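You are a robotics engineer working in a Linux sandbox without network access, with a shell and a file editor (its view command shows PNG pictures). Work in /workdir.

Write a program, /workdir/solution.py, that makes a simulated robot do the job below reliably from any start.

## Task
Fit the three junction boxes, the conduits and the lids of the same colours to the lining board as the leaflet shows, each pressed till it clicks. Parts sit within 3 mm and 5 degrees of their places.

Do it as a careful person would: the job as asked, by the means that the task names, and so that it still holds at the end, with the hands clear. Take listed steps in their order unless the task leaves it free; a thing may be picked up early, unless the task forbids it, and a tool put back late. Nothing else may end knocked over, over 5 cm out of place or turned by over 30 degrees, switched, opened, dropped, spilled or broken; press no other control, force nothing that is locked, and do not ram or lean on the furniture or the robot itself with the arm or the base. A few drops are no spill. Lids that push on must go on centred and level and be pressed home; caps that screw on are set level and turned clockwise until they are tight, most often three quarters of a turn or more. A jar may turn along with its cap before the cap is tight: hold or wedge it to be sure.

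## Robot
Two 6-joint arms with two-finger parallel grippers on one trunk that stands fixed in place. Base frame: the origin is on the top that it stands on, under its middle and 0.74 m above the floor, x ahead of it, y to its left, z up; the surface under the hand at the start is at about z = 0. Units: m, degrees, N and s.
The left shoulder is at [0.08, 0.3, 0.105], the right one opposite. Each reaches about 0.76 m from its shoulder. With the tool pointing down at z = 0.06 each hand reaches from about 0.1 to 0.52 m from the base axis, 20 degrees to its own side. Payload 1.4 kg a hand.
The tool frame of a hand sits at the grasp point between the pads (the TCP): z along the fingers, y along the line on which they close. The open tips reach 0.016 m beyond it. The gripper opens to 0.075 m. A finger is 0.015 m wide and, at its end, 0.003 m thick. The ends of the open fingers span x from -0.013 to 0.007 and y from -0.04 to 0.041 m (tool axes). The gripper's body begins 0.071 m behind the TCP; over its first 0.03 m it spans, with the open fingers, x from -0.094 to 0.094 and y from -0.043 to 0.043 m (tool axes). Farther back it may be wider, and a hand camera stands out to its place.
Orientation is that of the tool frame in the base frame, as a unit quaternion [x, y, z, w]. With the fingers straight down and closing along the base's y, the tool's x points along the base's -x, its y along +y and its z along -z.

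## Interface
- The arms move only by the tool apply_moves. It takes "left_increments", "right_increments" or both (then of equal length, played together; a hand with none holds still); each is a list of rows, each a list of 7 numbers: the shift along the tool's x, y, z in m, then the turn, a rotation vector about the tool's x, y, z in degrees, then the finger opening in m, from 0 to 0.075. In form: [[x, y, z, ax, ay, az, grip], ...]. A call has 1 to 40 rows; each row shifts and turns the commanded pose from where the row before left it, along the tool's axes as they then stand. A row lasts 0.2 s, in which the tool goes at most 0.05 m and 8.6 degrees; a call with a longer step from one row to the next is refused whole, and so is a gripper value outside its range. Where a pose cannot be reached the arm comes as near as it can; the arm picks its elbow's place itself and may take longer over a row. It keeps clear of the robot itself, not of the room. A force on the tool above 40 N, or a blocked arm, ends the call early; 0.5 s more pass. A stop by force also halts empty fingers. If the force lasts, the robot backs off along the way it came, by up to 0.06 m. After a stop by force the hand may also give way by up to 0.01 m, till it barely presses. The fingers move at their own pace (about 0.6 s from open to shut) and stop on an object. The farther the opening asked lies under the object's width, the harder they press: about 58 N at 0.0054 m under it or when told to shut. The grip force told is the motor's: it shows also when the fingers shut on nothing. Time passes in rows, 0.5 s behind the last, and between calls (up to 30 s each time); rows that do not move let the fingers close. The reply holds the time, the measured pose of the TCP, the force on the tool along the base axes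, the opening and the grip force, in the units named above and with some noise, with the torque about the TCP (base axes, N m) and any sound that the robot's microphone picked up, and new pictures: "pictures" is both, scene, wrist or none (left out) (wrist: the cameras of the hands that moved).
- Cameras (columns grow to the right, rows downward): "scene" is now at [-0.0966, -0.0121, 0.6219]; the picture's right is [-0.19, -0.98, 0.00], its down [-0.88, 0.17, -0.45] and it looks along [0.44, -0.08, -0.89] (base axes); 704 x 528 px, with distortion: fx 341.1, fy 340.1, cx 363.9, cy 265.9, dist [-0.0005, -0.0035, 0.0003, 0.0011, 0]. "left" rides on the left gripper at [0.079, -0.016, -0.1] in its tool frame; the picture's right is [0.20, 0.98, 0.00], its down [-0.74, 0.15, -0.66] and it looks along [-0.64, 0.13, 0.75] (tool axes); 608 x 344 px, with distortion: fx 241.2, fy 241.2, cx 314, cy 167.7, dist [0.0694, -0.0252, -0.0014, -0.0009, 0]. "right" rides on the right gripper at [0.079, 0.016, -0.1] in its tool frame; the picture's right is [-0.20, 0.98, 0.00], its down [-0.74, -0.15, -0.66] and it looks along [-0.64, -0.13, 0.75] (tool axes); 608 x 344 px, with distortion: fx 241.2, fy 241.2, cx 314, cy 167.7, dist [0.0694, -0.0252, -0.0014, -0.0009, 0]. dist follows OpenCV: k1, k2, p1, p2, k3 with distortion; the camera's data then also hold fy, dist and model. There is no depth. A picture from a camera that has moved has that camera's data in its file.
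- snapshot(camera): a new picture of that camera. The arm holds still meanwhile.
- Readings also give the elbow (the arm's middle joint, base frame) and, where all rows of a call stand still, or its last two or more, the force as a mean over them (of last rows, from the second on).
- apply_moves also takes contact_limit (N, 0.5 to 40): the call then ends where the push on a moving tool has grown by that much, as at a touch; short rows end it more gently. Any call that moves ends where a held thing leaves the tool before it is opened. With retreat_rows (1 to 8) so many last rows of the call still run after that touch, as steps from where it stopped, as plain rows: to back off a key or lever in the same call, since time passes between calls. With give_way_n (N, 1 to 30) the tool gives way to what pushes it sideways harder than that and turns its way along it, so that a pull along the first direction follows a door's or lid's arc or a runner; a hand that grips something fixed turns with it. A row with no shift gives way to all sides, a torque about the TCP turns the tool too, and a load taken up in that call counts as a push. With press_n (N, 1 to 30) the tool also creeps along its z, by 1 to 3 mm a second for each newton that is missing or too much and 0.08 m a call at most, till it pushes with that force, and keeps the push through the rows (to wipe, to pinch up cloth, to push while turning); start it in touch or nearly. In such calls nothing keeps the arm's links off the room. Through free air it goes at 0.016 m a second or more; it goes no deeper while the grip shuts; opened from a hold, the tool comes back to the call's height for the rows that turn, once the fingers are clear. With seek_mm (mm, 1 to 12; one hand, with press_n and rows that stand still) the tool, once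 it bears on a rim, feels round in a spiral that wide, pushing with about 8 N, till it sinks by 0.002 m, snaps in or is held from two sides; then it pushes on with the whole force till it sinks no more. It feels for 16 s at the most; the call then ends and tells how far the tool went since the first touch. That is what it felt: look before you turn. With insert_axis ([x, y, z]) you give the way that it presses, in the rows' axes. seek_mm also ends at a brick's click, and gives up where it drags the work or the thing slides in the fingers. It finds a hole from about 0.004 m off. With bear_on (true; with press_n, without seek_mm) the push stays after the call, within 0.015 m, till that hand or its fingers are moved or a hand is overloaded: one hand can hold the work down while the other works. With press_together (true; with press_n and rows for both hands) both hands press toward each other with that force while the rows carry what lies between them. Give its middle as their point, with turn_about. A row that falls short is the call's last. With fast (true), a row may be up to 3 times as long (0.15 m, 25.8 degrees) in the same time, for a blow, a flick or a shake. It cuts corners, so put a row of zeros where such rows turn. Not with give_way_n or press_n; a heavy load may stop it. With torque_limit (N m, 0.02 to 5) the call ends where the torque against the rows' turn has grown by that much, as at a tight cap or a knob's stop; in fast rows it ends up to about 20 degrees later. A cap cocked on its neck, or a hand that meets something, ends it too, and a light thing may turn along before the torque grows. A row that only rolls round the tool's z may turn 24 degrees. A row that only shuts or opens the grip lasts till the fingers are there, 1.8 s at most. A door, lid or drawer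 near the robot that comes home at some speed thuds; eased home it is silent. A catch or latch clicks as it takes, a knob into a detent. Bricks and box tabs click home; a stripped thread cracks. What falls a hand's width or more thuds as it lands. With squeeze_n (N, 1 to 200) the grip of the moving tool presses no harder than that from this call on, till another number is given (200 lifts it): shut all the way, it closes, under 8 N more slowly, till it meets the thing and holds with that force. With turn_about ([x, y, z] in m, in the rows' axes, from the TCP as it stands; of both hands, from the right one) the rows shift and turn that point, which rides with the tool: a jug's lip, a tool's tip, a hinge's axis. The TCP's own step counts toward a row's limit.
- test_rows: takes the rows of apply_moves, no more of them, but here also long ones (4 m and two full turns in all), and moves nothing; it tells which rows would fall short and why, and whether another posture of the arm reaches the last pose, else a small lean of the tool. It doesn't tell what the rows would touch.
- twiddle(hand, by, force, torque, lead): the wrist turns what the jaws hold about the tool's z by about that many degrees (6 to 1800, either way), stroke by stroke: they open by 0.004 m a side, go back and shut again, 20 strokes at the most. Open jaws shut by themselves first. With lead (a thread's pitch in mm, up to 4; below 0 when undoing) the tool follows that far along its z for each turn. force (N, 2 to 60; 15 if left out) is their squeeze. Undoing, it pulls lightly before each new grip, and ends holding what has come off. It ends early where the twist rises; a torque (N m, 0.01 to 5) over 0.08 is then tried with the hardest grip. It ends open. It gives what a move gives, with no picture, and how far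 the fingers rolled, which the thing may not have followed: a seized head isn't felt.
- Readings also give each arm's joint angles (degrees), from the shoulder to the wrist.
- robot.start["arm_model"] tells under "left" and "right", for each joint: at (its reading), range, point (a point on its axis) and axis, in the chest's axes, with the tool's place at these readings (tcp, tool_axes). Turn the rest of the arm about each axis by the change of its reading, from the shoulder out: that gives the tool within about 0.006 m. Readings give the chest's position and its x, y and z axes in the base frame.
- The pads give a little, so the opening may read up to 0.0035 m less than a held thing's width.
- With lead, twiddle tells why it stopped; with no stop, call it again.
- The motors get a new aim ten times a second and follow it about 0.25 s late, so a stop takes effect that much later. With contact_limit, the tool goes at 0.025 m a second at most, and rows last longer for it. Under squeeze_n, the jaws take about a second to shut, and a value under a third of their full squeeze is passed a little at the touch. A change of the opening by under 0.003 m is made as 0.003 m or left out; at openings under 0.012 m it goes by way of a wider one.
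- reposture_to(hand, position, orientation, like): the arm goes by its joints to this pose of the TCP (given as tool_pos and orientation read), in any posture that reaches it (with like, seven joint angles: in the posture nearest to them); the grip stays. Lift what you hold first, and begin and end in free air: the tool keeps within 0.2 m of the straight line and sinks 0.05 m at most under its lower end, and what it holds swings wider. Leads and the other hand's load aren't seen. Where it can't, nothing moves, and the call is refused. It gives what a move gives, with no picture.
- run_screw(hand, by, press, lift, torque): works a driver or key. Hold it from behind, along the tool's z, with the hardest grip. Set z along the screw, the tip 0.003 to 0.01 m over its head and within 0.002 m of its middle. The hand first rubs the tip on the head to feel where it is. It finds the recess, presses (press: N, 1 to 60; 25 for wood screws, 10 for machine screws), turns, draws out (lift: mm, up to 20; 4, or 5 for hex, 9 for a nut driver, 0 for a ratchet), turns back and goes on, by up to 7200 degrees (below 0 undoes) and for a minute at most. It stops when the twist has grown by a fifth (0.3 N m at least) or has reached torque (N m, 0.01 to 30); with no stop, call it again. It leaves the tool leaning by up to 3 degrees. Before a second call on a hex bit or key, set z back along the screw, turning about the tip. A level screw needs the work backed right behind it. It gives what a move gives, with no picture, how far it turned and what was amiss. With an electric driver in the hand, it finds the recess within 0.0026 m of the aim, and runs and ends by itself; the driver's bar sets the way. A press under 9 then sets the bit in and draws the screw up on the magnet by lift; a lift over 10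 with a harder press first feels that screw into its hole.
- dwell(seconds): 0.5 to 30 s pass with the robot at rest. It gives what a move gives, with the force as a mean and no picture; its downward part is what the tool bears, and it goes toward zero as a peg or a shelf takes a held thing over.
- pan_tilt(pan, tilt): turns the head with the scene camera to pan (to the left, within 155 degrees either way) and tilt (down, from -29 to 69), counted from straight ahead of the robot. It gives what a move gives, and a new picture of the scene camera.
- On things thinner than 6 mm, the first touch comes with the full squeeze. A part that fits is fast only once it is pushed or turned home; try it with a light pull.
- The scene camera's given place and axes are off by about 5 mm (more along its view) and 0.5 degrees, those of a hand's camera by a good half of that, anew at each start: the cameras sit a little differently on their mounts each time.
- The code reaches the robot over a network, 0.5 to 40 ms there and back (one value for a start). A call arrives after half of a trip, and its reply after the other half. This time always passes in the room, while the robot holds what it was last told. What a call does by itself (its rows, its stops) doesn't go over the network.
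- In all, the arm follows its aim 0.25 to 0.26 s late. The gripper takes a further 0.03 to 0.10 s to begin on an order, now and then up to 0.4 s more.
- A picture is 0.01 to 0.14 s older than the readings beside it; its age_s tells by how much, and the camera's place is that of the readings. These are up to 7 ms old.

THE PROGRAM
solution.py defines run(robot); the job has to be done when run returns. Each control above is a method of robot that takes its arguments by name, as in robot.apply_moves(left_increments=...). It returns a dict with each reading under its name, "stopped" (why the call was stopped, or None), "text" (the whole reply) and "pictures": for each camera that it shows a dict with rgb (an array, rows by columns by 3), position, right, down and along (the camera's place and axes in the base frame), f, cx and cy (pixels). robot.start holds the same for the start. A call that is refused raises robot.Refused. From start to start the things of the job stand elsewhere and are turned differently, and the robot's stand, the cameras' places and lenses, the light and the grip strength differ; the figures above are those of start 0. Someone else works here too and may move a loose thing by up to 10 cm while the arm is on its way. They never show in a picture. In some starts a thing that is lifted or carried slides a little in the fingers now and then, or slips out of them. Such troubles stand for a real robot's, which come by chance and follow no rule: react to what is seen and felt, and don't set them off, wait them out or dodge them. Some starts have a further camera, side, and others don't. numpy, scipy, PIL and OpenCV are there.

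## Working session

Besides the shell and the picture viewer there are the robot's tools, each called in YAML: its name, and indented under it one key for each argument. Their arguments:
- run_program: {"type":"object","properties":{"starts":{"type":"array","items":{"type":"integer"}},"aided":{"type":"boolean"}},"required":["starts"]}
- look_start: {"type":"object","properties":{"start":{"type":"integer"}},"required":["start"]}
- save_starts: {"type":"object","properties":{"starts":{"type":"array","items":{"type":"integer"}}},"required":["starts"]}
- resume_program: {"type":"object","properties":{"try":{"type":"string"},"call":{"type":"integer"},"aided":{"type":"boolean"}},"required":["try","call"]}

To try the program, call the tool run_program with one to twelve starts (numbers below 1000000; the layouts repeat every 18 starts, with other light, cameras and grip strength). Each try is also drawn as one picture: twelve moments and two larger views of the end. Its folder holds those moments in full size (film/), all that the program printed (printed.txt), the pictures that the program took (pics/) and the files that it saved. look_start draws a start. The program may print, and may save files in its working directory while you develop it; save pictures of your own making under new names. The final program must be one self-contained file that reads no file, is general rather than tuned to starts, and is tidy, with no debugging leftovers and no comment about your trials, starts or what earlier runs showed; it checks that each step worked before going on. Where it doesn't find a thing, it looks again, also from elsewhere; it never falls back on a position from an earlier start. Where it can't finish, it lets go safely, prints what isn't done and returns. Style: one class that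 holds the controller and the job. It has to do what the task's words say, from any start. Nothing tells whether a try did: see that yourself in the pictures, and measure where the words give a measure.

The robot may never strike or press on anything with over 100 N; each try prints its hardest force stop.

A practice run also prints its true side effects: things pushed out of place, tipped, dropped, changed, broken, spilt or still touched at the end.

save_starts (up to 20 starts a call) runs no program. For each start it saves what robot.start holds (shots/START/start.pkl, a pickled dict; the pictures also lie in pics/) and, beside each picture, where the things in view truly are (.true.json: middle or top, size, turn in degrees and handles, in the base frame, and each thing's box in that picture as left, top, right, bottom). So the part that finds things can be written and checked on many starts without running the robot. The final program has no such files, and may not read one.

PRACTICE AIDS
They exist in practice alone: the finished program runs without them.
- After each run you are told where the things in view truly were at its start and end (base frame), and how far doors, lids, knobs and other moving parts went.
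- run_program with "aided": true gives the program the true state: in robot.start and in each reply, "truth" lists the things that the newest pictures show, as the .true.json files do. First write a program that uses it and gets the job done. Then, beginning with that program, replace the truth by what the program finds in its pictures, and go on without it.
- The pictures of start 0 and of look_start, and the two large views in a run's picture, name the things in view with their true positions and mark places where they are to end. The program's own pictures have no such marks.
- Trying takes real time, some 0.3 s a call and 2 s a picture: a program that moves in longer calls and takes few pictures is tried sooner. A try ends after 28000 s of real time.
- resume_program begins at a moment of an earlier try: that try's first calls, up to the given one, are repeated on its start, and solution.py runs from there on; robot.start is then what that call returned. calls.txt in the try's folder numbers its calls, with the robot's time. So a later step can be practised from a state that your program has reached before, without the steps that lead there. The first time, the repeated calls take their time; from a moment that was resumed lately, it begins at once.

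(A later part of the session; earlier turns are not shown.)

```bash
cd /workdir; cat dev/r17.py dev/z_dev.py; cat dev/sumlog.sh; cat src/d_head.py src/e_survey.py
```

```text
class Dropper(Dev):
    dropped=set()
    def line_up(s,h,part,pose):
        if part.kind!='lid' or part.name in s.dropped: return super().line_up(h,part,pose)
        s.dropped.add(part.name);rng=s.rng
        T=shift(*rng.normal(0,0.007,2),rng.uniform(0.012,0.03))@pose@rz(rng.normal(0,12))@part.grasp
        s.travel(h,s.joints_for(h,T));log('DROP',part.name,s.off(part));s.set_fingers(h,0.04);s.robot.dwell(seconds=1);s.set_fingers(h,0)
        raise Setback('let go')
    def note(s,p,e):
        log('SETBACK #%d'%s.robot.n,p.name,e);s.count[p.name]=s.count.get(p.name,0)+1
        if s.count[p.name]>3: raise KeyError
def run(robot):
    F=Dropper(Spy(robot));F.rng=np.random.default_rng(int(robot.start['pictures']['scene']['rgb'].sum()));F.count={}
    try:
        for p in F.parts[:3]+F.parts[6:]:
            try: ok=F.persist(p)
            except KeyError: print('FAILED',p.name);F.free_hands()
    finally: F.save()

# ---- dev logging
import pickle,time
np.set_printoptions(precision=2,suppress=True,linewidth=200)
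_log=open('log.txt','w');T0=time.time()
def log(*a): print(*a,file=_log,flush=True)
def xyz(T): return np.r_[T[:3,3]*1000,Rotation.from_matrix(T[:3,:3]).as_euler('xyz',degrees=True)].round(1)
class Spy:
    def __init__(s,r): s.r=r;s.start=r.start;s.Refused=r.Refused;s.n=0;s.shot=None;s.F=[];s.np=0
    def __getattr__(s,k):
        def f(**kw):
            s.n+=1;r=getattr(s.r,k)(**kw)
            if k=='snapshot': s.shot=r['pictures'][kw['camera']];s.truth=r.get('truth');s.np+=1
            else:
                ex={a:b for a,b in r.items() if a not in s.start and a!='truth' and 'joints allow' not in a and 'mean' not in a and 'stop' not in a}
                if kw.get('left_increments') or kw.get('right_increments'): s.last=[r[h+'_force'] for h in SIDE if h+'_increments' in kw][0];s.F.append(s.last)
                if 'out of reach' in r['text'] or 'itself' in r['text']: log('   #%d TEXT'%s.n,[l[:260] for l in r['text'].split('\n') if 'reach' in l or 'itself' in l])
                if ex or r["stopped"]: log('   #%d'%s.n,k,{a:b for a,b in kw.items() if 'incr' not in a and a!='pictures'},'STOP' if r['stopped'] else '',r['stopped'] or '',ex)
            return r
        return f
class Dev(Fitter):
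    shots=[]
    def __init__(s,r):
        super().__init__(r)
        for n in('board','rack','leaflet','stand'): getattr(s,n).name=n
    def succeeds(s,label,step):
        def logged():
            try: step()
            except Exception as e:
                import traceback
                if not isinstance(e,Setback): log(traceback.format_exc())
                s.note(SimpleNamespace(name=label),e);raise
        return super().succeeds(label,logged)
    def take_picture(s,camera):
        p=super().take_picture(camera);p.id=len(s.shots)
        s.shots.append(dict(shot={k:v for k,v in s.robot.shot.items() if k!='rgb'},jpg=cv2.imencode('.png',s.robot.shot['rgb'])[1],camera=camera,call=s.robot.n,truth=s.robot.truth,state=s.state(),notes=[]))
        return p
    def state(s):
        import copy
        return copy.deepcopy(dict(things={t.name:{k:v for k,v in vars(t).items() if k in('pose','doubt','holder','grasp','taken','fitted','failures')} for t in [s.board,s.rack,s.leaflet]+s.parts},
            me={k:getattr(s,k) for k in('error','doubt','last_place','mount','fingers','calibrated','parked','opening','aim')},reply={k:v for k,v in s.reply.items() if k not in('pictures','truth')}))
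    def sight(s,p,t,*a,**k):
        before=t.pose;c=p.pose;LAST.clear();r=super().sight(p,t,*a,**k)
        f=max(LAST,key=lambda f:f.fit) if LAST else None
        log('  pic%d #%d sight'%(p.id,s.robot.n),t.name,r,'fit',' '.join('%.2f'%x.fit for x in LAST),f and f.count,'moved',xyz(inv(before)@t.pose),'cam',xyz(inv(c)@p.pose))
        s.shots[p.id]['notes'].append((t.name,f and f.pose,r));return r
    def sight_load(s,p,t):
        g=t.taken;LAST.clear();r=super().sight_load(p,t)
        f=min(LAST,key=lambda f:sum(apart(f.pose,s.fingers[p.camera]@inv(t.grasp)))) if r else max(LAST,key=lambda f:f.fit)
        log('  pic%d load'%p.id,r,'fit %.2f'%f.fit,len(LAST),'in tool',xyz(inv(t.grasp)@g));s.shots[p.id]['notes'].append((t.name,f.pose,r));return r
    def sight_fallen(s,p,t):
        b=t.pose;LAST.clear();super().sight_fallen(p,t)
        log('  pic%d FALLEN'%p.id,t.name,np.round(sorted([f.fit for f in LAST])[::-1][:3],2),b is not t.pose,xyz(t.pose),'tilt %.0f'%np.degrees(np.arccos(min(1,t.pose[2,2]))),[x['centre'] for x in s.robot.truth or [] if norm(np.array(x['centre'])-t.pose[:3,3])<0.06])
    def sight_fingers(s,p):
        LAST.clear();r=super().sight_fingers(p);f=max(LAST,key=lambda f:f.fit);log('  pic%d fingers fit %.2f'%(p.id,f.fit),f.count,xyz(s.mount[p.camera]@s.fingers[p.camera]));s.shots[p.id]['notes'].append(('fingers',f.pose,r));return r
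    def settle(s,h,T,*a,**k):
        n=s.robot.n;super().settle(h,T,*a,**k);log('  settle',s.robot.n-n,'err',xyz(shift(*(s.tool_pose(h)-T)[:3,3]))[:3],'%.2f'%apart(s.tool_pose(h),T)[1])
    def glide(s,h,*a,**k):
        T=a[-1];r=super().glide(h,*a,**k);log('  #%d glide'%s.robot.n,r,'err',xyz(shift(*(s.tool_pose(h)-T)[:3,3]))[:3],'%.2f'%apart(s.tool_pose(h),T)[1],'F',s.reply[h+'_force']);return r
    def off(s,p,T=None):
        T=s.held_pose(p) if T is None else T
        return xyz(inv(s.seat(p))@T@inv(min(p.alike,key=lambda A:apart(s.seat(p)@A,T)[1])))
    def bear_down(s,p,poses,force,shake):
        r=super().bear_down(p,poses,force,shake)
        log('  #%d bear'%s.robot.n,force,r,'CLICK'*s.clicked,s.off(p),'F',s.reply[p.holder+'_force']);return r
    def reach(s,h,T):
        r=super().reach(h,T);log('  #%d reach'%s.robot.n,r,'err',xyz(shift(*(s.tool_pose(h)-T)[:3,3]))[:3],'F',s.reply[h+'_force']);return r
    def note(s,p,e): log('SETBACK #%d'%s.robot.n,p.name,e)
    def vantage(s,h,p,T):
        q=super().vantage(h,p,T);log('  vantage',(q-s.joints_for(h,T)).round(0));return q
    def set_fingers(s,h,o,*a):
        super().set_fingers(h,o,*a);log('  #%d fingers'%s.robot.n,round(o,4),s.reply[h+'_finger_gap'],s.reply[h+'_grip_force'])
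    def plan(s,p,*a):
        t=time.time();c=super().plan(p,*a);q=s.joints_for(c.hand,p.pose@c.turn@c.grasp)
        log(' plan',p.name,c.hand,'tilt',resting_tilt(p),'final' if c.final else 'stage %s'%xyz(c.target),'cost %.1f'%c.cost,'q',q.round(0),'->',s.joints_for(c.hand,c.target@c.grasp).round(0),'%.1fs'%(time.time()-t));return c
    def check(s,h,p,T):
        super().check(h,p,T);log(' CHECK',p.name,'t',s.reply['t'],'real %.0f'%(time.time()-T0))
    def save(s): pickle.dump(s.shots,open('shots.pkl','wb'))
LAST=[];_track=track
def track(*a,**k):
    r=_track(*a,**k);LAST.append(r);return r
def restore(F,path,pic):
    st=pickle.load(open('/workdir/runs/'+path+'/shots.pkl','rb'))[pic]['state']
    for t in [F.board,F.rack,F.leaflet]+F.parts: vars(t).update(st['things'][t.name])
    vars(F).update(st['me'])
def resumed(robot,run,pic):
    st=pickle.load(open('/workdir/shots/13/start.pkl','rb'))
    S=Spy(robot);S.start=st;F=Dev(S);restore(F,run,pic);F.reply=dict(F.reply,**{k:v for k,v in pickle.load(open('/workdir/runs/'+run+'/shots.pkl','rb'))[pic]['state']['reply'].items()});return F
#!/bin/bash
# per run: setbacks, stops, retries, click forces
for d in /workdir/runs/$1_start*; do echo "== $(basename $d) $(grep CHECK $d/log.txt | wc -l) checks, $(grep CHECK $d/log.txt | tail -1 | sed 's/.* t /t /')  clicks at: $(awk '/bear 3 /{n++; c=0} /bear/&&/CLICK/&&!c{printf "%s ",$3; c=1} /CHECK/{if(n>1)printf "(%d tries) ",n; if(!c)printf "NONE "; n=0}' $d/log.txt)"; grep -n "SETBACK\|STOP\|heard': '[^s]" $d/log.txt | sed 's/  */ /g; s/; the commanded.*//' | cut -c1-170 | head -${2:-8}; done
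# ---------------------------------------------------------------- the job

ATTEMPTS = 8  # for each part
WIDEST = 0.075
GENTLE, FIRM = 15, 200  # the most that the fingers squeeze, in N, to carry a part and to press it home
PARKED, REARED = (136, 38, 50, 75, 0, 0), (126, -24, 70, 50, 0, 0)  # folded postures that hide different areas
FRICTION = np.array([0.2, 0.65, -0.7, 0.7, 0.5, 0.45])  # how far each joint trails; the signs give a shake's pattern
STIFFNESS = np.array([80, 80, 80, 10, 10, 10])  # N m per radian
# The errors of a camera's place: joint offsets, then twists of the base, of the hand, and one that varies with posture.
ARM_ERROR = np.r_[0, 0.8, 0.4, 0, 0, 0, 0, 0, -0.002, 0, np.radians(-0.9), 0, np.zeros(12)]
ARM_DOUBT = np.diag(np.r_[np.square([1.5, 1.5, 1.5, 3.5, 2.5, 3.5]), spread((12, 6, 2.5), (0.3, 0.4, 0.1)).diagonal(),
                          spread(2, 1.5).diagonal(), spread(2, 0.4).diagonal()])
DOUBTS = {'left': ARM_DOUBT, 'right': ARM_DOUBT,
          'scene': np.diag(np.r_[np.zeros(12), spread((4, 4, 7), 0.5).diagonal(), spread(1, 0.25).diagonal()])}
ON_TABLE = spread((8, 8, 0.3), (0.1, 0.1, 8))
FIXED = spread(0.01, 0.001)


class Setback(Exception):
    """A step did not work as planned."""


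class Fitter:
    """Finds the parts, carries them to the board, presses them home and checks them."""

    def __init__(self, robot):
        self.robot, self.reply = robot, robot.start
        self.aim = {hand: self.reading(hand) for hand in SIDE}
        self.opening = dict.fromkeys(SIDE, WIDEST)
        # Each hand's camera as it is said to sit on the tool, and the tool as that camera truly sees it.
        self.mount = {hand: inv(self.aim[hand]) @ prepare(robot.start['pictures'][hand], hand).given for hand in SIDE}
        self.fingers = {hand: inv(self.mount[hand]) for hand in SIDE}
        self.error = {camera: ARM_ERROR * (camera in SIDE) for camera in DOUBTS}
        self.doubt = dict(DOUBTS)
        self.last_place = dict.fromkeys(self.error, np.eye(4))
        self.calibrated, self.parked, self.clicked, self.grey_at_first = set(), set(), False, None
        self.board, self.rack, self.leaflet, self.stand = (
            SimpleNamespace(model=model(), material=None, pose=None, doubt=ON_TABLE, holder=None)
            for model in (board_model, rack_model, leaflet_model, stand_model))
        self.stand.pose = np.eye(4)
        self.parts = make_parts()

    # ------------------------------------------------------------ where things are

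    def reading(self, hand):
        """The tool's pose as the robot reads it."""
        turned = Rotation.from_quat(self.reply[hand + '_orientation']).as_rotvec()
        return twist(np.r_[self.reply[hand + '_tool_pos'], turned])

    def joints(self, hand):
        return inverse(hand, self.reading(hand))

    def camera_pose(self, camera, given, error):
        """Where a camera that is read to be at `given` truly is, with these errors."""
        offset = twist(error[..., 12:18] + error[..., 18:])
        if camera not in SIDE:
            return given @ offset
        joints = inverse(camera, given @ inv(self.mount[camera]))
        tool = twist(error[..., 6:12]) @ forward(camera, joints + sag(joints) + error[..., :6]) @ offset
        return tool @ inv(self.fingers[camera])

    def tool_offset(self, hand):
        return twist(self.error[hand][12:18] + self.error[hand][18:])

    def tool_pose(self, hand, joints=None):
        """The true pose of the tool at these joint readings."""
        joints, error = self.joints(hand) if joints is None else joints, self.error[hand]
        return twist(error[6:12]) @ forward(hand, joints + sag(joints) + error[:6]) @ self.tool_offset(hand)

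    def joints_for(self, hand, tool):
        """The joint readings at which the tool truly has this pose."""
        error = self.error[hand]
        joints = inverse(hand, inv(twist(error[6:12])) @ tool @ inv(self.tool_offset(hand))) - error[:6]
        return joints - sag(joints)

    def standing(self, without=None):
        """Everything whose place is known and that no hand holds."""
        return [thing for thing in (self.board, self.rack, self.leaflet, self.stand, *self.parts)
                if thing.pose is not None and thing.holder is None and thing is not without]

    def arms(self, pictures):
        """The links of the arms that did not take these pictures."""
        return [SimpleNamespace(model=model, pose=pose) for hand in SIDE if hand != pictures[0].camera
                for model, pose in zip(LINKS, links(hand, self.joints(hand)))]

    def load(self, hand):
        """The part that this hand holds, if any."""
        return next((part for part in self.parts if part.holder == hand), None)

    # ------------------------------------------------------------ looking

    def take_picture(self, camera):
        """A new picture with its camera's pose; the error that varies with posture fades as the camera moves on."""
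        picture = prepare(self.robot.snapshot(camera=camera)['pictures'][camera], camera)
        if camera in SIDE:
            picture.given = self.reading(camera) @ self.mount[camera]
        distance, angle = apart(self.last_place[camera], picture.given)
        kept = np.r_[np.ones(18), np.full(6, 0.98 * np.exp(-distance / 0.25 - angle / 60))]
        self.error[camera], self.doubt[camera] = self.error[camera] * kept, self.doubt[camera] * np.outer(kept, kept)
        self.doubt[camera][18:, 18:] += (1 - kept[-1] ** 2) * DOUBTS[camera][18:, 18:]
        self.last_place[camera] = picture.given
        picture.pose = self.camera_pose(camera, picture.given, self.error[camera])
        return picture

    def scene(self, picture, without=None):
        """The models that may hide something in this picture."""
        scene, hand = in_view(picture, self.standing(without)), picture.camera
        if hand in SIDE:
            tool, part = self.fingers[hand], self.load(hand)
            scene += [(finger_model(round(1000 * self.reply[hand + '_finger_gap'])), tool), (PALM, tool)]
            if part is not None and part is not without:
                scene.append((part.model, tool @ inv(part.grasp)))
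        return scene

    def sight(self, picture, thing, guesses=np.eye(4)[None], least=0.4, by_end=False):
        """Fit a standing thing's model to a picture, and correct both its pose and the camera's by what is seen.

        False if it is not seen, or so far off that it must have been moved. The best of the guessed turns is taken;
        with `by_end`, a conduit's place along its axis is told by its end.
        """
        camera = picture.camera
        error, doubt = self.error[camera], self.doubt[camera]
        expected = inv(self.camera_pose(camera, picture.given, error + 1e-5 * np.eye(25, 24, -1))) @ thing.pose
        slopes = between(expected[0], expected[1:]).T / 1e-5
        total, others = slopes @ doubt @ slopes.T + thing.doubt, self.scene(picture, thing)
        rough = align(picture, [(thing.model, expected[0])] + others, total + spread(4, 0.5))
        fits = [track(picture, [(thing.model, expected[0] @ guess)] + others, carried(total, inv(guess)), rough @ guess)
                for guess in guesses]
        best = int(np.argmax([found.fit + 0.03 * (found is fits[0]) for found in fits]))
< truncated lines 239-261 >
...    others, expected = self.scene(picture, part), inv(picture.pose) @ part.pose
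        if part.kind == 'conduit':
            starts = inv(picture.pose) @ propped_poses(part, self.last_place['scene'][:3, 3])
        else:
            blob = blob_near(picture, others, part.material, expected[:3, 3])
            steps = np.random.default_rng(0).multivariate_normal(np.zeros(6), spread((7, 7, 4), (9, 9, 26)), 200)
            starts = [expected, *expected @ twist(steps), *outline_poses(picture, part.model, blob)]
        fits = [track(picture, [(part.model, start)] + others, spread(10, 10), reaches=(8, 6, 4, 2.5, 2))
                for start in starts]
        found = max(fits, key=lambda found: found.fit * min(found.count / 80, 1), default=None)
        if found is not None and found.fit > 0.55:
            part.pose, part.doubt = picture.pose @ found.pose, spread(3, 3)
            if part.pose[2, 2] > 0.997 and part.pose[2, 3] < part.rest + 0.006:
                part.pose, part.doubt = shift(*part.pose[:2, 3], part.rest) @ rz(heading_of(part.pose[:, 0])), ON_TABLE

    def sight_fingers(self, picture):
        """Measure where the fingers are in their camera's view; the camera is least sure along that view."""
        hand = picture.camera
        model, nominal = finger_model(round(1000 * self.reply[hand + '_finger_gap'])), inv(self.mount[hand])
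        scene, doubt = [(model, nominal), (PALM, nominal)], carried(spread((3, 3, 6), 0.3), self.mount[hand])
        offsets = product((-0.007, 0, 0.007), (-0.005, 0, 0.005), (-0.009, 0, 0.009))
        fits = [track(picture, scene, doubt, shift(*offset) @ nominal, (10, 6, 4, 2.5, 2)) for offset in offsets]
        found = max(fits, key=lambda found: found.fit)
        if found.fit > 0.55:
            self.fingers[hand] = found.pose
        return found.fit > 0.55

    def sight_load(self, picture, part):
        """Correct how a part sits in the hand: the pads centre and square it, but it can slide and swivel."""
        tool, pads = self.fingers[picture.camera], part.taken @ shift(z=0.008)
        scene = [(part.model, tool @ inv(part.taken))] + self.scene(picture, part)
        nudges = [shift(x, 0, z) for x, z in product((0, -0.003, 0.003), repeat=2)]
        depths = np.arange(0.006, part.model.corners[:, 2].max(), 0.006)
        slips = [*shift([-0.005, 0.005]), *shift(z=depths), *ry([-15, -7, 7, 15])]

        def merit(found):
            distance, angle = apart(part.taken, inv(found.pose) @ tool)
            return found.fit - min(0.08, 12 * distance + 0.015 * angle)

        def search(grasp, changes, slide, swivel, reach):
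            doubt = carried(spread((slide, 0.4, slide), (0.3, swivel, 0.3)), pads) + spread(0, (0, 0, part.spin))
            starts = [tool @ change @ inv(grasp) for change in changes]
            return max((track(picture, scene, doubt, start, (reach, 6, 4, 2.5, 2)) for start in starts), key=merit)

        found = search(part.grasp, nudges, 2, 1.5, 6)
        while found.fit < 0.8:
            slipped = search(inv(found.pose) @ tool, slips, 5, 6, 10)
            if merit(slipped) < merit(found) + 0.04:
                break
            found = slipped
        if found.fit < (0.33 if part.material == PALE else 0.45):
            return False
        part.grasp = inv(found.pose) @ tool
        distance, angle = apart(part.taken, part.grasp)
        if distance > 0.005 or angle > 4:
            part.taken = part.taken @ twist(between(part.taken, part.grasp) * (1, 0, 1, 0, 1, 0))
        return True

    # ------------------------------------------------------------ finding things

    def survey(self):
        """Park both arms and find everything loose with the head camera; what it misses keeps its last known pose."""
        self.park()
        pictures = self.look_round()
        if self.board.pose is None:
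            self.find_board(pictures)
        for picture in pictures:
            self.sight(picture, self.board)
        earlier = [(part, part.pose) for part in self.parts if part.pose is None or part.pose[2, 3] < BOARD_TOP - 0.005]
        for part, _ in earlier:
            part.pose = None
        self.find_leaflet(pictures)
        self.find_rack(pictures)
        self.find_parts(pictures)
        if self.missing():
            self.park(posture=REARED)
            self.find_parts(self.look_round())
        for part, pose in earlier:
            if part.pose is None:
                part.pose = pose

    def search(self, part):
        """Look over the table for a part with the hands' cameras.

        A part that got lost and shows nowhere is next looked for on its seat: a lid blends in with its own box.
        """
        for hand, (radius, azimuth) in product(SIDE, ((0.5, 60), (0.5, 20), (0.5, -20), (0.3, -50))):
            self.take_up(hand)
            self.opening[hand] = WIDEST
            place = shift(0.06, 0.3 * SIDE[hand]) @ rz(azimuth * SIDE[hand]) @ shift(radius)
            self.travel(hand, self.viewpoint(hand, place[:3, 3]))
            self.find_parts([self.take_picture(hand)])
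            if part.pose is not None:
                return
        if not part.failures:
            raise Setback('it is not to be seen')
        part.pose, part.doubt = self.seat(part), ON_TABLE

    def missing(self):
        return [part for part in self.parts if part.pose is None]

    def find_parts(self, pictures):
        for part in self.missing():
            if part.material in COLOURS:
                self.find_coloured(pictures, part)
        self.find_conduits(pictures, [part for part in self.missing() if part.kind == 'conduit'])

    def look_round(self):
        """The head camera's pictures of the left, the right and the middle of the table."""
        pictures = []
        for pan in (38, -38, 0):
            self.robot.pan_tilt(pan=pan, tilt=55)
            self.reply = self.robot.dwell(seconds=0.5)
            pictures.append(self.take_picture('scene'))
        return pictures

    @staticmethod
    def best_picture(pictures, pose):
        """The picture that shows this pose nearest to its middle."""
        places = np.array([(inv(picture.pose) @ pose)[:3, 3] for picture in pictures])
        return pictures[np.argmax(places[:, 2] / norm(places))]

    def find_board(self, pictures):
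        """The board is a wooden rectangle with three holes and a coloured label beside each."""
        grid, resample = plan_view(pictures, BOARD_TOP, 0.006)
        patches = [(WOOD, -1, -135, 135, -220, 220), (WOOD, 2, -115, 115, -200, 200)]
        for colour, (x, y) in HOLES.items():
            label = np.sign(y) * 173
            patches += [(WOOD, -3, x - 24, x + 24, y - 24, y + 24), (colour, 20, x - 20, x + 20, label - 6, label + 6)]
        views = [resample([picture.looks[material] for picture in pictures]) for material in range(WOOD + 1)]
        self.board.pose = best_overlay(views, grid, patches, range(0, 360, 5))[1]
        self.board.doubt = spread((12, 12, 0.01), (0.001, 0.001, 3))
        if not self.sight(pictures[-1], self.board):
            self.board.pose = None
            raise Setback('the board is not to be seen')
        self.board.doubt = FIXED

    @staticmethod
    def hidden(pictures, resample, things, last=METAL):
        """Plan view of where these things cover the table with one of the materials up to `last`."""
        return resample([render(picture, in_view(picture, things), 2) <= last for picture in pictures])

    def find_leaflet(self, pictures):
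        """The leaflet is told by its drawings of the boxes, which lie at two heights."""
        views, patches = [], []
        for height, x, half, places in ((0.225, 29, 8, (21, -82, -182)), (0.177, 3, 12, (55, -45, -146))):
            grid, resample = plan_view(pictures, height, 0.004)
            for colour, y in zip(COLOURS, places):
                for weight, r in ((1.2, half), (-0.2, 2 * half)):
                    patches.append((len(views), weight, x - r, x + r, y - r, y + r))
                views.append(resample([picture.looks[colour] for picture in pictures]))
        score, pose = best_overlay(views, grid, patches, range(-40, 41, 2))
        if score > 0.3:
            self.leaflet.pose = shift(z=-height) @ pose

    def find_rack(self, pictures):
        """The rack is the wood that is left over."""
        grid, resample = plan_view(pictures, 0.01, 0.004)
        free = 1 - self.hidden(pictures, resample, self.standing(self.rack))
        wood = resample([picture.looks[WOOD] for picture in pictures]) * free
        tubes = ridges(resample([picture.light for picture in pictures]), 0.004) * (1 - wood) * free
        patches = [(0, 2, -42, 42, -88, 88), (0, -1, -60, 60, -105, 105), (1, 0.6, -42, 42, -88, 88)]
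        score, pose = best_overlay([wood, tubes], grid, patches, range(-90, 90, 3))
        if score > 0.3:
            self.rack.pose, self.rack.doubt = shift(z=-0.01) @ pose, spread((4, 4, 0.1), (0.1, 0.1, 1.5))
            self.sight(self.best_picture(pictures, self.rack.pose), self.rack, least=0.3)

    def find_coloured(self, pictures, part):
        """Put a box or lid on the unclaimed blob of its colour that its outline covers best."""
        colour, cell, best = part.material, 0.002, 0
        grid, resample = plan_view(pictures, 0.0, cell)
        own = cv2.morphologyEx(resample([picture.looks[colour] for picture in pictures]), cv2.MORPH_CLOSE, disc(13))
        unclear = resample([np.maximum(picture.looks[:WOOD].sum(0), ramp(-picture.light, -3.6, -3.2))
                            for picture in pictures])
        claimed = [thing for thing in self.standing() if thing is self.leaflet or thing.material == colour]
        covered = self.hidden(pictures, resample, claimed + self.arms(pictures))
        evidence = (own - 1 + np.maximum(own, unclear)) * (1 - covered)
        _, _, stats, centres = cv2.connectedComponentsWithStats((evidence > 0).astype(np.uint8))
        for column, row in centres[1:][stats[1:, cv2.CC_STAT_AREA] * cell ** 2 > 0.001].astype(int):
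            spot = shift(*grid[row, column])
            eye = self.best_picture(pictures, spot).pose[:3, 3]
            window = np.s_[max(row - 60, 0):row + 60, max(column - 60, 0):column + 60]
            for pose in spot @ rz(np.arange(0, 90, 10)) @ shift(z=part.rest):
                corners = move(pose, part.model.corners)
                shadow = (eye + (corners - eye) * eye[2] / (eye[2] - corners[:, 2:]))[:, :2]
                middle, outline = shadow.mean(0), np.zeros((101, 101), np.float32)
                cells = ((shadow - middle) / cell + 50.5)[:, ::-1].astype(np.int32)
                cv2.fillConvexPoly(outline, cv2.convexHull(cells), 1)
                score = correlate(evidence[window], outline)
                if score.max() > max(best, 0.4 * outline.sum()):
                    offset = (grid[window].reshape(-1, 3)[score.argmax(), :2] - middle) * (1 - pose[2, 3] / eye[2])
                    best, part.pose = score.max(), shift(*offset) @ pose
        if best:
            picture = self.best_picture(pictures, part.pose)
            self.lift_onto_board(part, picture.pose[:3, 3])
            part.doubt = spread((3, 3, 0.3), (0.1, 0.1, 6))
            self.sight(picture, part, part.guesses, 0.3)
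            part.doubt = ON_TABLE

    def find_conduits(self, pictures, parts):
        """Conduits are light grey ridges on the table, or grey strips on the rack or new on the board."""
        height, cell = 0.016, 0.003
        grid, resample = plan_view(pictures, height, cell)
        light = resample([picture.light for picture in pictures])
        grey = 1 - resample([np.minimum(picture.looks[:WOOD + 1].sum(0), 1) for picture in pictures])
        self.grey_at_first = grey if self.grey_at_first is None else self.grey_at_first
        rack = [thing for thing in self.standing() if thing is self.rack]
        on_rack = cv2.erode(self.hidden(pictures, resample, rack), disc(5))
        on_board = self.hidden(pictures, resample, [self.board] + [part for part in self.parts if part.fitted], WOOD)
        covered = self.hidden(pictures, resample, self.standing(self.rack) + self.arms(pictures))
        evidence = (2 * np.maximum(ridges(light, cell), on_rack) * grey - 1) * (1 - covered)
        fallen = cv2.morphologyEx(on_board * ramp(grey - self.grey_at_first, 0.1, 0.4), cv2.MORPH_OPEN, disc(5))
        evidence += cv2.GaussianBlur(fallen, (0, 0), 2)
        evidence[(light == 0) | (np.hypot(grid[..., 0], abs(grid[..., 1]) - 0.3) > 0.72)] = -1
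        for part in sorted(parts, key=lambda part: -part.length):
            half = 500 * part.length
            patches = [(0, 1, -half, half, -4, 4)] + [(1, -0.5, x, x + 30, -4, 4) for x in (half + 5, -half - 35)]
            score, pose = best_overlay([evidence, np.maximum(evidence, 0)], grid, patches, range(0, 180, 3))
            if score > 0.15:
                local = move(inv(pose), grid)
                evidence[(abs(local[..., 0]) < part.length / 2 + 0.01) & (abs(local[..., 1]) < 0.012)] = -0.5
                part.pose = pose
                eye = self.best_picture(pictures, pose).pose[:3, 3]
                self.lay_down(part, eye, 0.005)
                self.lift_onto_board(part, eye)

    def lift_onto_board(self, part, eye):
        """After a setback, a part that is seen against the board has most likely fallen onto it."""
        rise = (eye - part.pose[:3, 3]) * BOARD_TOP / eye[2]
        on_board = inv(self.board.pose) @ shift(*rise * 1.5) @ part.pose
        axis = move(on_board, np.outer((-0.3, 0, 0.3), (part.length, 0, 0)))
        if part.failures and (abs(axis[:, :2]) < (0.115, 0.2)).all(1).any():
            part.pose = shift(*rise) @ part.pose

    def lay_down(self, part, eye, above):
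        """Slide a conduit, seen this far above its axis, along the lines of sight till it rests on table or rack."""
        places = np.linspace(-0.5, 0.5, 41) * part.length
        seen = move(part.pose, np.outer(places, (1, 0, 0)))
        heights = np.full(len(places), part.rest)
        for _ in range(2):
            points = eye + (seen - eye) * ((heights + above - eye[2]) / (seen[:, 2] - eye[2]))[:, None]
            x, y, _ = np.ones((3, len(places))) if self.rack.pose is None else abs(move(inv(self.rack.pose), points)).T
            props = part.rest + (y < 0.088) * (x < 0.04) * np.where(x > 0.024, 0.012, 0.003)
            slopes = np.linspace(-0.25, 0.25, 101)
            middles = (props - np.outer(slopes, places)).max(1)
            best = np.argmin(middles + 1e-4 * abs(slopes))
            heights = middles[best] + slopes[best] * places
        turned = rz(heading_of(points[-1] - points[0])) @ ry(-np.degrees(slopes[best]))
        part.pose = shift(*points[20, :2], heights[20]) @ turned
        height, tilt = (4, max(3, 0.5 / part.length)) if ((y < 0.105) & (x < 0.057)).any() else (1, 1)
        part.doubt = spread((8, 6, height), (0.01, tilt, 0.6 / part.length))
```

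```bash
cd /workdir; cat src/f_motion.py src/g_plan.py
```

```text
    # ------------------------------------------------------------ moving

    def play(self, hand, poses, **options):
        """Lead an arm's aim through these poses; False if the robot stopped on the way."""
        fell_short = False
        for first in range(0, len(poses), 40):
            aim, rows = self.aim[hand], []
            for pose in poses[first:first + 40]:
                step = between(aim, pose)
                offset, turned = step[:3].round(4), np.degrees(step[3:]).round(1)
                aim = aim @ twist(np.r_[offset, np.radians(turned)])
                rows.append([*offset.tolist(), *turned.tolist(), self.opening[hand]])
            self.reply = self.robot.apply_moves(**{hand + '_increments': rows}, pictures='none', **options)
            self.aim[hand] = aim
            fell_short |= 'out of reach' in self.reply['text']
            for sound in re.findall('snap|click|pop', self.reply.get('heard', '')):
                self.clicked = sound != 'pop'
            if 'leant on' in self.reply['text']:
                self.aim[hand] = self.reading(hand)
                raise Setback('the arm touched something')
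            if self.reply['stopped']:
                break
        if fell_short or self.reply['stopped']:
            self.aim[hand] = self.reading(hand)
        return not self.reply['stopped']

    def follow(self, hand, waypoints, step=0.035, **options):
        """Turn the joints evenly from each waypoint to the next."""
        path, poses = np.array([inverse(hand, self.aim[hand]), *waypoints]), []
        if not (path[1:, 2] > STRETCHED).all():
            raise Setback('a pose is out of reach')
        for a, b in zip(path, path[1:]):
            fine = forward(hand, np.linspace(a, b, 21))
            distance, angle = apart(fine[:-1], fine[1:])
            count = int(20 * max(distance.max() / step, angle.max() / 8)) + 1
            poses += list(forward(hand, np.linspace(a, b, count + 1)[1:])) + [fine[-1]] * (count > 1)
        return self.play(hand, poses, **options)

    def glide(self, hand, *tools, step=0.01, **options):
        """Move the tool straight from pose to pose, leading each joint by as much as its friction holds it back."""
        stops, waypoints = [self.tool_pose(hand), *tools], []
        for a, b in zip(stops, stops[1:]):
            count = int(apart(a, b)[0] / step) + 1
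            path = self.joints_for(hand, a @ twist(np.linspace(0, 1, count + 1)[:, None] * between(a, b)))
            waypoints += list(path[1:] + abs(FRICTION) * np.tanh((path[1:] - path[0]) / 0.15))
        return self.follow(hand, waypoints, **options)

    def reach(self, hand, tool):
        """Glide to a pose and make up for what the arm trails behind; False if something holds it back."""
        self.glide(hand, tool)
        for gain in (0.8, 0.6, 0.5, 0.5):
            if 0.003 < apart(self.tool_pose(hand), tool)[0] < 0.02 and self.reply[hand + '_force'][2] < 12:
                lag = self.joints_for(hand, tool) - self.joints(hand)
                self.follow(hand, [inverse(hand, self.aim[hand]) + gain * lag] * 3)
        return apart(self.tool_pose(hand), tool)[0] < 0.006

    def settle(self, hand, tool):
        """Bring the tool exactly to a nearby pose in free air: a fading shake frees the joints from their friction."""
        goal = self.joints_for(hand, tool)
        fade = np.linspace(2, 0, 11) * (-1) ** np.arange(11)
        for _ in range(3):
            if not self.follow(hand, [goal, *(goal + np.outer(fade, FRICTION))]):
                raise Setback('the arm was stopped')
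            self.aim[hand] = self.reading(hand)
            distance, angle = apart(self.tool_pose(hand), tool)
            if distance < 0.0012 and angle < 0.4:
                return

    def pushing(self, hand, joints, grasp, force):
        """The aim at which the soft joints, held at these angles, push a grasped part straight down."""
        nudged = joints[..., None, :] + np.degrees(1e-4) * np.eye(7, 6, -1)
        heights = (self.tool_pose(hand, nudged) @ inv(grasp)[..., None, :, :])[..., 2, 3]
        return joints - np.degrees(force * (heights[..., 1:] - heights[..., :1]) / 1e-4 / STIFFNESS)

    def bear_down(self, part, poses, force, shake):
        """Push a held part down along these poses; a shake overcomes the joints' friction."""
        path = self.pushing(part.holder, self.joints_for(part.holder, poses @ part.grasp), part.grasp, force)
        path += np.outer(shake * (-1) ** np.arange(len(path)), FRICTION)
        return self.follow(part.holder, np.clip(path, LOWEST, HIGHEST))

    def set_fingers(self, hand, opening, squeeze=FIRM):
        self.opening[hand] = float(np.clip(opening, 0, WIDEST))
        self.play(hand, [self.aim[hand]] * 3, squeeze_n=squeeze)

    def room(self, hand, joints, gap, things, load=None, most=0.03):
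        """How far the arm, the hand and its load stay from these things, for each row of joint angles."""
        spheres, tools = hand_spheres(hand, gap), self.tool_pose(hand, joints)
        arm = move(twist(self.error[hand][6:12]), arm_spheres(hand, joints + self.error[hand][:6]))
        rooms = [clearance(things, move(tools, spheres[:, :3]), spheres[:, 3], most),
                 clearance(things, arm, 0.045, most), body_room(hand, joints, gap)]
        if load is not None:
            points = move(tools @ inv(load.grasp), load.model.points[::len(load.model.points) // 120])
            rooms += [clearance(things, points, 0, most), off_upper_arm(hand, joints, points).min(-1) - 0.045]
        return np.min(rooms, 0)

    @staticmethod
    def routes(hand, start, goal):
        """Waypoints from one posture to another: ever higher arches, also drawn in, at last with the arm tucked up."""
        heights = (0, 0.025, 0.05, 0.08, 0.12, 0.17)
        arches = [*product(heights, heights, [1.0]), *product(heights[2:], heights[2:], (0.33, 0.25))]
        for a, b, radius in sorted(arches, key=lambda arch: sum(arch[:2]) + max(arch[:2]) + 0.1 * (1 - arch[2])):
            drawn_in = [raised(hand, start, a, radius), raised(hand, goal, b, radius)] * (radius < 1)
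            yield [raised(hand, start, a)] * (a > 0) + drawn_in + [raised(hand, goal, b)] * (b > 0) + [goal]
        overhead = [tucked(hand, end[0], end[5]) for end in (start, goal)]
        for height in (0.05, 0):
            yield [raised(hand, start, height), *overhead, raised(hand, goal, height), goal]

    def travel(self, hand, goal):
        """Go to these joint angles by the first route that keeps clear of everything, or else by the best."""
        if np.isnan(goal).any():
            raise Setback('a pose is out of reach')
        if hand in self.parked:
            self.parked.remove(hand)
            self.follow(hand, [tucked(hand, REARED[0] * SIDE[hand]), tucked(hand, goal[0])])
        start, choices = self.joints(hand), []
        for route in self.routes(hand, start, goal):
            path = np.vstack([np.linspace(a, b, int(abs(b - a).max() / 3) + 3) for a, b in zip([start] + route, route)])
            room = self.room(hand, path, self.reply[hand + '_finger_gap'], self.standing(), self.load(hand))
            places = forward(hand, path)[:, :3, 3]
            gone = np.r_[0, np.cumsum(norm(np.diff(places * (1, 1, 0.2), axis=0)))]
            needed = np.minimum(0.028, np.minimum(room[0] + 0.3 * gone, room[-1] + 0.3 * (gone[-1] - gone)) - 0.003)
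            lacking = max((needed - room).max(), 0)
            choices.append((lacking + 0.04 * places[:, 2].max(), route))
            if not lacking:
                break
        if not self.follow(hand, min(choices, key=lambda choice: choice[0])[1]):
            raise Setback('the arm was stopped')

    def park(self, hands=tuple(SIDE), posture=PARKED):
        """Fold arms away to the rear, where they hide little and are in nobody's way."""
        for hand in hands:
            goal = np.r_[posture[0] * SIDE[hand], posture[1:]]
            if hand not in self.parked:
                self.travel(hand, tucked(hand, self.joints(hand)[0]))
                self.follow(hand, [tucked(hand, goal[0])])
                self.parked.add(hand)
            if abs(self.joints(hand) - goal).max() > 15:
                self.follow(hand, [goal])

    def viewpoint(self, hand, point, roll=0.0):
        """Joint angles from which a hand's camera sees this point from well above everything."""
        base = shift(0.06, 0.3 * SIDE[hand])
        out = point[:2] - base[:2, 3]
        radii = np.clip(norm(out) - 0.12, 0.2, 0.42) - np.arange(0, 0.2, 0.02)
        tools = base @ rz(heading_of(out)) @ shift(radii[:, None], 0, 0.17) @ ry(-np.arange(0, 41, 4)) @ rz(roll) @ DOWN
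        joints = self.joints_for(hand, tools).reshape(-1, 6)
        joints = joints[slack(joints) > 4]
        return joints[np.argmax(self.room(hand, joints, WIDEST, self.standing(), most=0.05).round(3))]

    def vantage(self, hand, part, tool):
        """Joint angles near a grasp from which the camera looks steeply down on a part, or on one end of a conduit."""
        slides = np.linspace(-1, 1, 15) * (0.6 * part.length + 0.06) if part.length else 0
        slide, lift, lean, roll = (axis.ravel() for axis in np.meshgrid(
            slides, part.hover + np.array([0.015, 0.04, 0.07]), np.arange(-30, 31, 10), (0, -40, 40, -80, 80)))
        tools = shift(z=lift) @ part.pose @ shift(slide) @ inv(part.pose) @ tool @ ry(lean) @ rz(roll)
        joints = self.joints_for(hand, tools)
        able = slack(joints) > 1
        if not able.any():
            raise Setback('it is out of reach')
        joints, cameras = joints[able], tools[able] @ inv(self.fingers[hand])
        places = np.outer((-1, 1), (part.length / 2, max(part.length / 2 - 0.05, 0)))
        marks = move(part.pose, part.model.corners.mean(0) + np.outer(places, (1, 0, 0)))
        seen, sight_lines = move(inv(cameras), marks), cameras[:, None, :3, 3] - marks
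        x, y = seen[..., 0] / seen[..., 2], seen[..., 1] / seen[..., 2]
        along = marks[:, None] + np.linspace(0.08, 0.7, 8)[:, None] * sight_lines[:, :, None]
        hidden = ramp(-clearance(self.standing(part), along, 0), -0.006, 0)
        slant = norm(sight_lines[..., :2]) / sight_lines[..., 2]
        cost = 3 * (ramp(abs(x), 0.7, 1.1) + ramp(abs(y + 0.35), 0.15, 0.35) + hidden) + slant
        cost = (cost[:, ::2] + 3 * ramp(abs(y[:, 1::2]), 0.6, 0.75)).min(1)
        cost += norm(joints - self.joints_for(hand, tool)) / 100
        cost += 20 * ramp(-self.room(hand, joints, WIDEST, self.standing()), -0.015, 0)
        return joints[cost.argmin()]

    def take_up(self, hand):
        """Make this the working arm; the first time, learn its errors from some views of the board."""
        self.park([other for other in SIDE if other != hand])
        if hand in self.calibrated:
            return
        seen, fingers_seen = 0, False
        for y, roll in ((0, 0), (-0.12, 35), (0.12, -35), (0, 20), (0.12, 0), (-0.12, 0)):
            self.travel(hand, self.viewpoint(hand, move(self.board.pose, np.array([0, y, 0]))[0], roll))
            picture = self.take_picture(hand)
            fingers_seen = fingers_seen or self.sight_fingers(picture)
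            seen += self.sight(picture, self.board)
            if seen == 3:
                self.calibrated.add(hand)
                return
        raise Setback("the hand's camera does not find the board")

    # ------------------------------------------------------------ planning

    def seat(self, part):
        return self.board.pose @ part.seat

    @staticmethod
    def backed_off(tool, distance):
        """The tool moved as nearly upward as it can with a part between its fingers."""
        up = np.array([0, 0, 1]) - tool[..., 2:3, 1] * tool[..., :3, 1]
        return shift(*np.moveaxis(distance * up / norm(up)[..., None], -1, 0)) @ tool

    def rate(self, hand, part, sites, grasps, force=0):
        """For each grasp: the cost of holding or pressing the part so at the best of these sites, and that pose."""
        poses = (sites[..., None, :, :] @ part.alike).reshape(-1, 4, 4)
        tools = poses[:, None] @ grasps
        stack = self.joints_for(hand, np.array([self.backed_off(tools, lift) for lift in (0, 0.006, 0.02, part.hover)]))
        pressing = self.pushing(hand, stack[0], grasps, force)
        lifted = self.joints_for(hand, shift(z=part.hover + 0.008) @ tools)
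        spare = np.min([*slack(stack), slack(pressing) + 4, slack(lifted) + 4], 0)
        able, cost = spare > 2, np.full(spare.shape, np.inf)
        if able.any():
            room = self.room(hand, stack[:, able], part.width + 0.005, self.standing(part))
            _, shoulder, elbow, pitch, side, _ = stack[0, able].T
            lean = 180 - shoulder - elbow - pitch
            posture = 2 * ramp(-spare[able], -12, -2) ** 2 + ((lean - 10) / 30) ** 2 + (side / 30) ** 2
            posture += 2 * ramp(-elbow, -75, -35) ** 2
            crowding = 4 * ramp(-room[1:].min(0), -0.01, 0) ** 2
            crowding += np.interp(room.min(0), (-0.012, -0.002, 0.001), (50, 10, 0))
            strain = 4 * ramp(abs(pressing - stack[0])[able].max(1), 9, 14) ** 2
            strain += 20 * ramp(-body_room(hand, pressing[able], part.width), -0.03, 0.02) ** 2
            cost[able] = posture + crowding + strain * (force > 0)
        cost += (grasps[:, 0, 3] / 0.04) ** 2 * (part.kind == 'conduit')
        return SimpleNamespace(cost=cost.min(0), pose=poses[cost.argmin(0)])

    def free_sites(self, part, tilt):
        """Poses on the table between the arms where a part, tipped by this angle, can be put down to be taken anew."""
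        headings = np.arange(0, 360 if tilt else {'box': 360, 'conduit': 180, 'lid': 45}[part.kind], 45)
        x, y = np.mgrid[0.1:0.5:0.02, -0.5:0.51:0.05].reshape(2, -1)
        sites = shift(x, y)[:, None] @ rz(headings) @ lying(part, tilt)
        things = self.standing(part)
        points = move(shift(z=0.001) @ sites, part.model.points[::len(part.model.points) // 60])
        free = clearance(things, points, 0, table=False).min(1)
        order = np.argsort(abs(y) - 8 * free)
        chosen = []
        for index in order[free[order] > 0.012]:
            if len(chosen) < 4 and all(np.hypot(x[index] - x[other], y[index] - y[other]) > 0.08 for other in chosen):
                chosen.append(index)
        return sites[chosen].reshape(-1, 4, 4)

    def plan(self, part, favourite=None):
        """The cheapest way to carry a part to its goal, or to a site from where that goes better.

        The goal is its seat; a part that is tipped over is first stood on an edge, from where it falls nearer to
        upright. Grasps that failed cost more.
        """
        def best_carry(source, target):
            costs = {hand: source[hand].cost + target[hand].cost + distrust[hand] for hand in SIDE}
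            hand = min(SIDE, key=lambda hand: costs[hand].min())
            index = costs[hand].argmin()
            return SimpleNamespace(
                cost=costs[hand][index], hand=hand, grasp=grasps[index], target=target[hand].pose[index],
                turn=inv(part.pose) @ source[hand].pose[index], final=target is goal and not tilt)

        def rate(sites, force=0):
            return {hand: self.rate(hand, part, sites, grasps, force) for hand in SIDE}

        tilt = resting_tilt(part)
        part.width, grasps = part.grips[tilt > 0]
        here, goal = rate(part.pose), rate(self.free_sites(part, tilt - 70)) if tilt else rate(self.seat(part), 22)
        if favourite:
            here[favourite].cost -= 1.5
        distrust = dict.fromkeys(SIDE, 0)
        for failed in part.failures:
            distance, angle = apart(failed.grasp, grasps)
            distrust[failed.hand] += 0.7 * len(part.failures) * ramp(-angle - 1000 * distance, -50, 0)
        best = best_carry(here, goal)
        if best.cost > min(goal[hand].cost.min() for hand in SIDE) + min(here[hand].cost.min() for hand in SIDE) + 3:
            for there in map(rate, self.free_sites(part, tilt)):
                carry = best_carry(here, there)
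                carry.cost += best_carry(there, goal).cost + 1.5
                best = min(best, carry, key=lambda carry: carry.cost)
        if best.cost > 40:
            raise Setback('no hand can take it there')
        part.plans.append(best)
        return best
```

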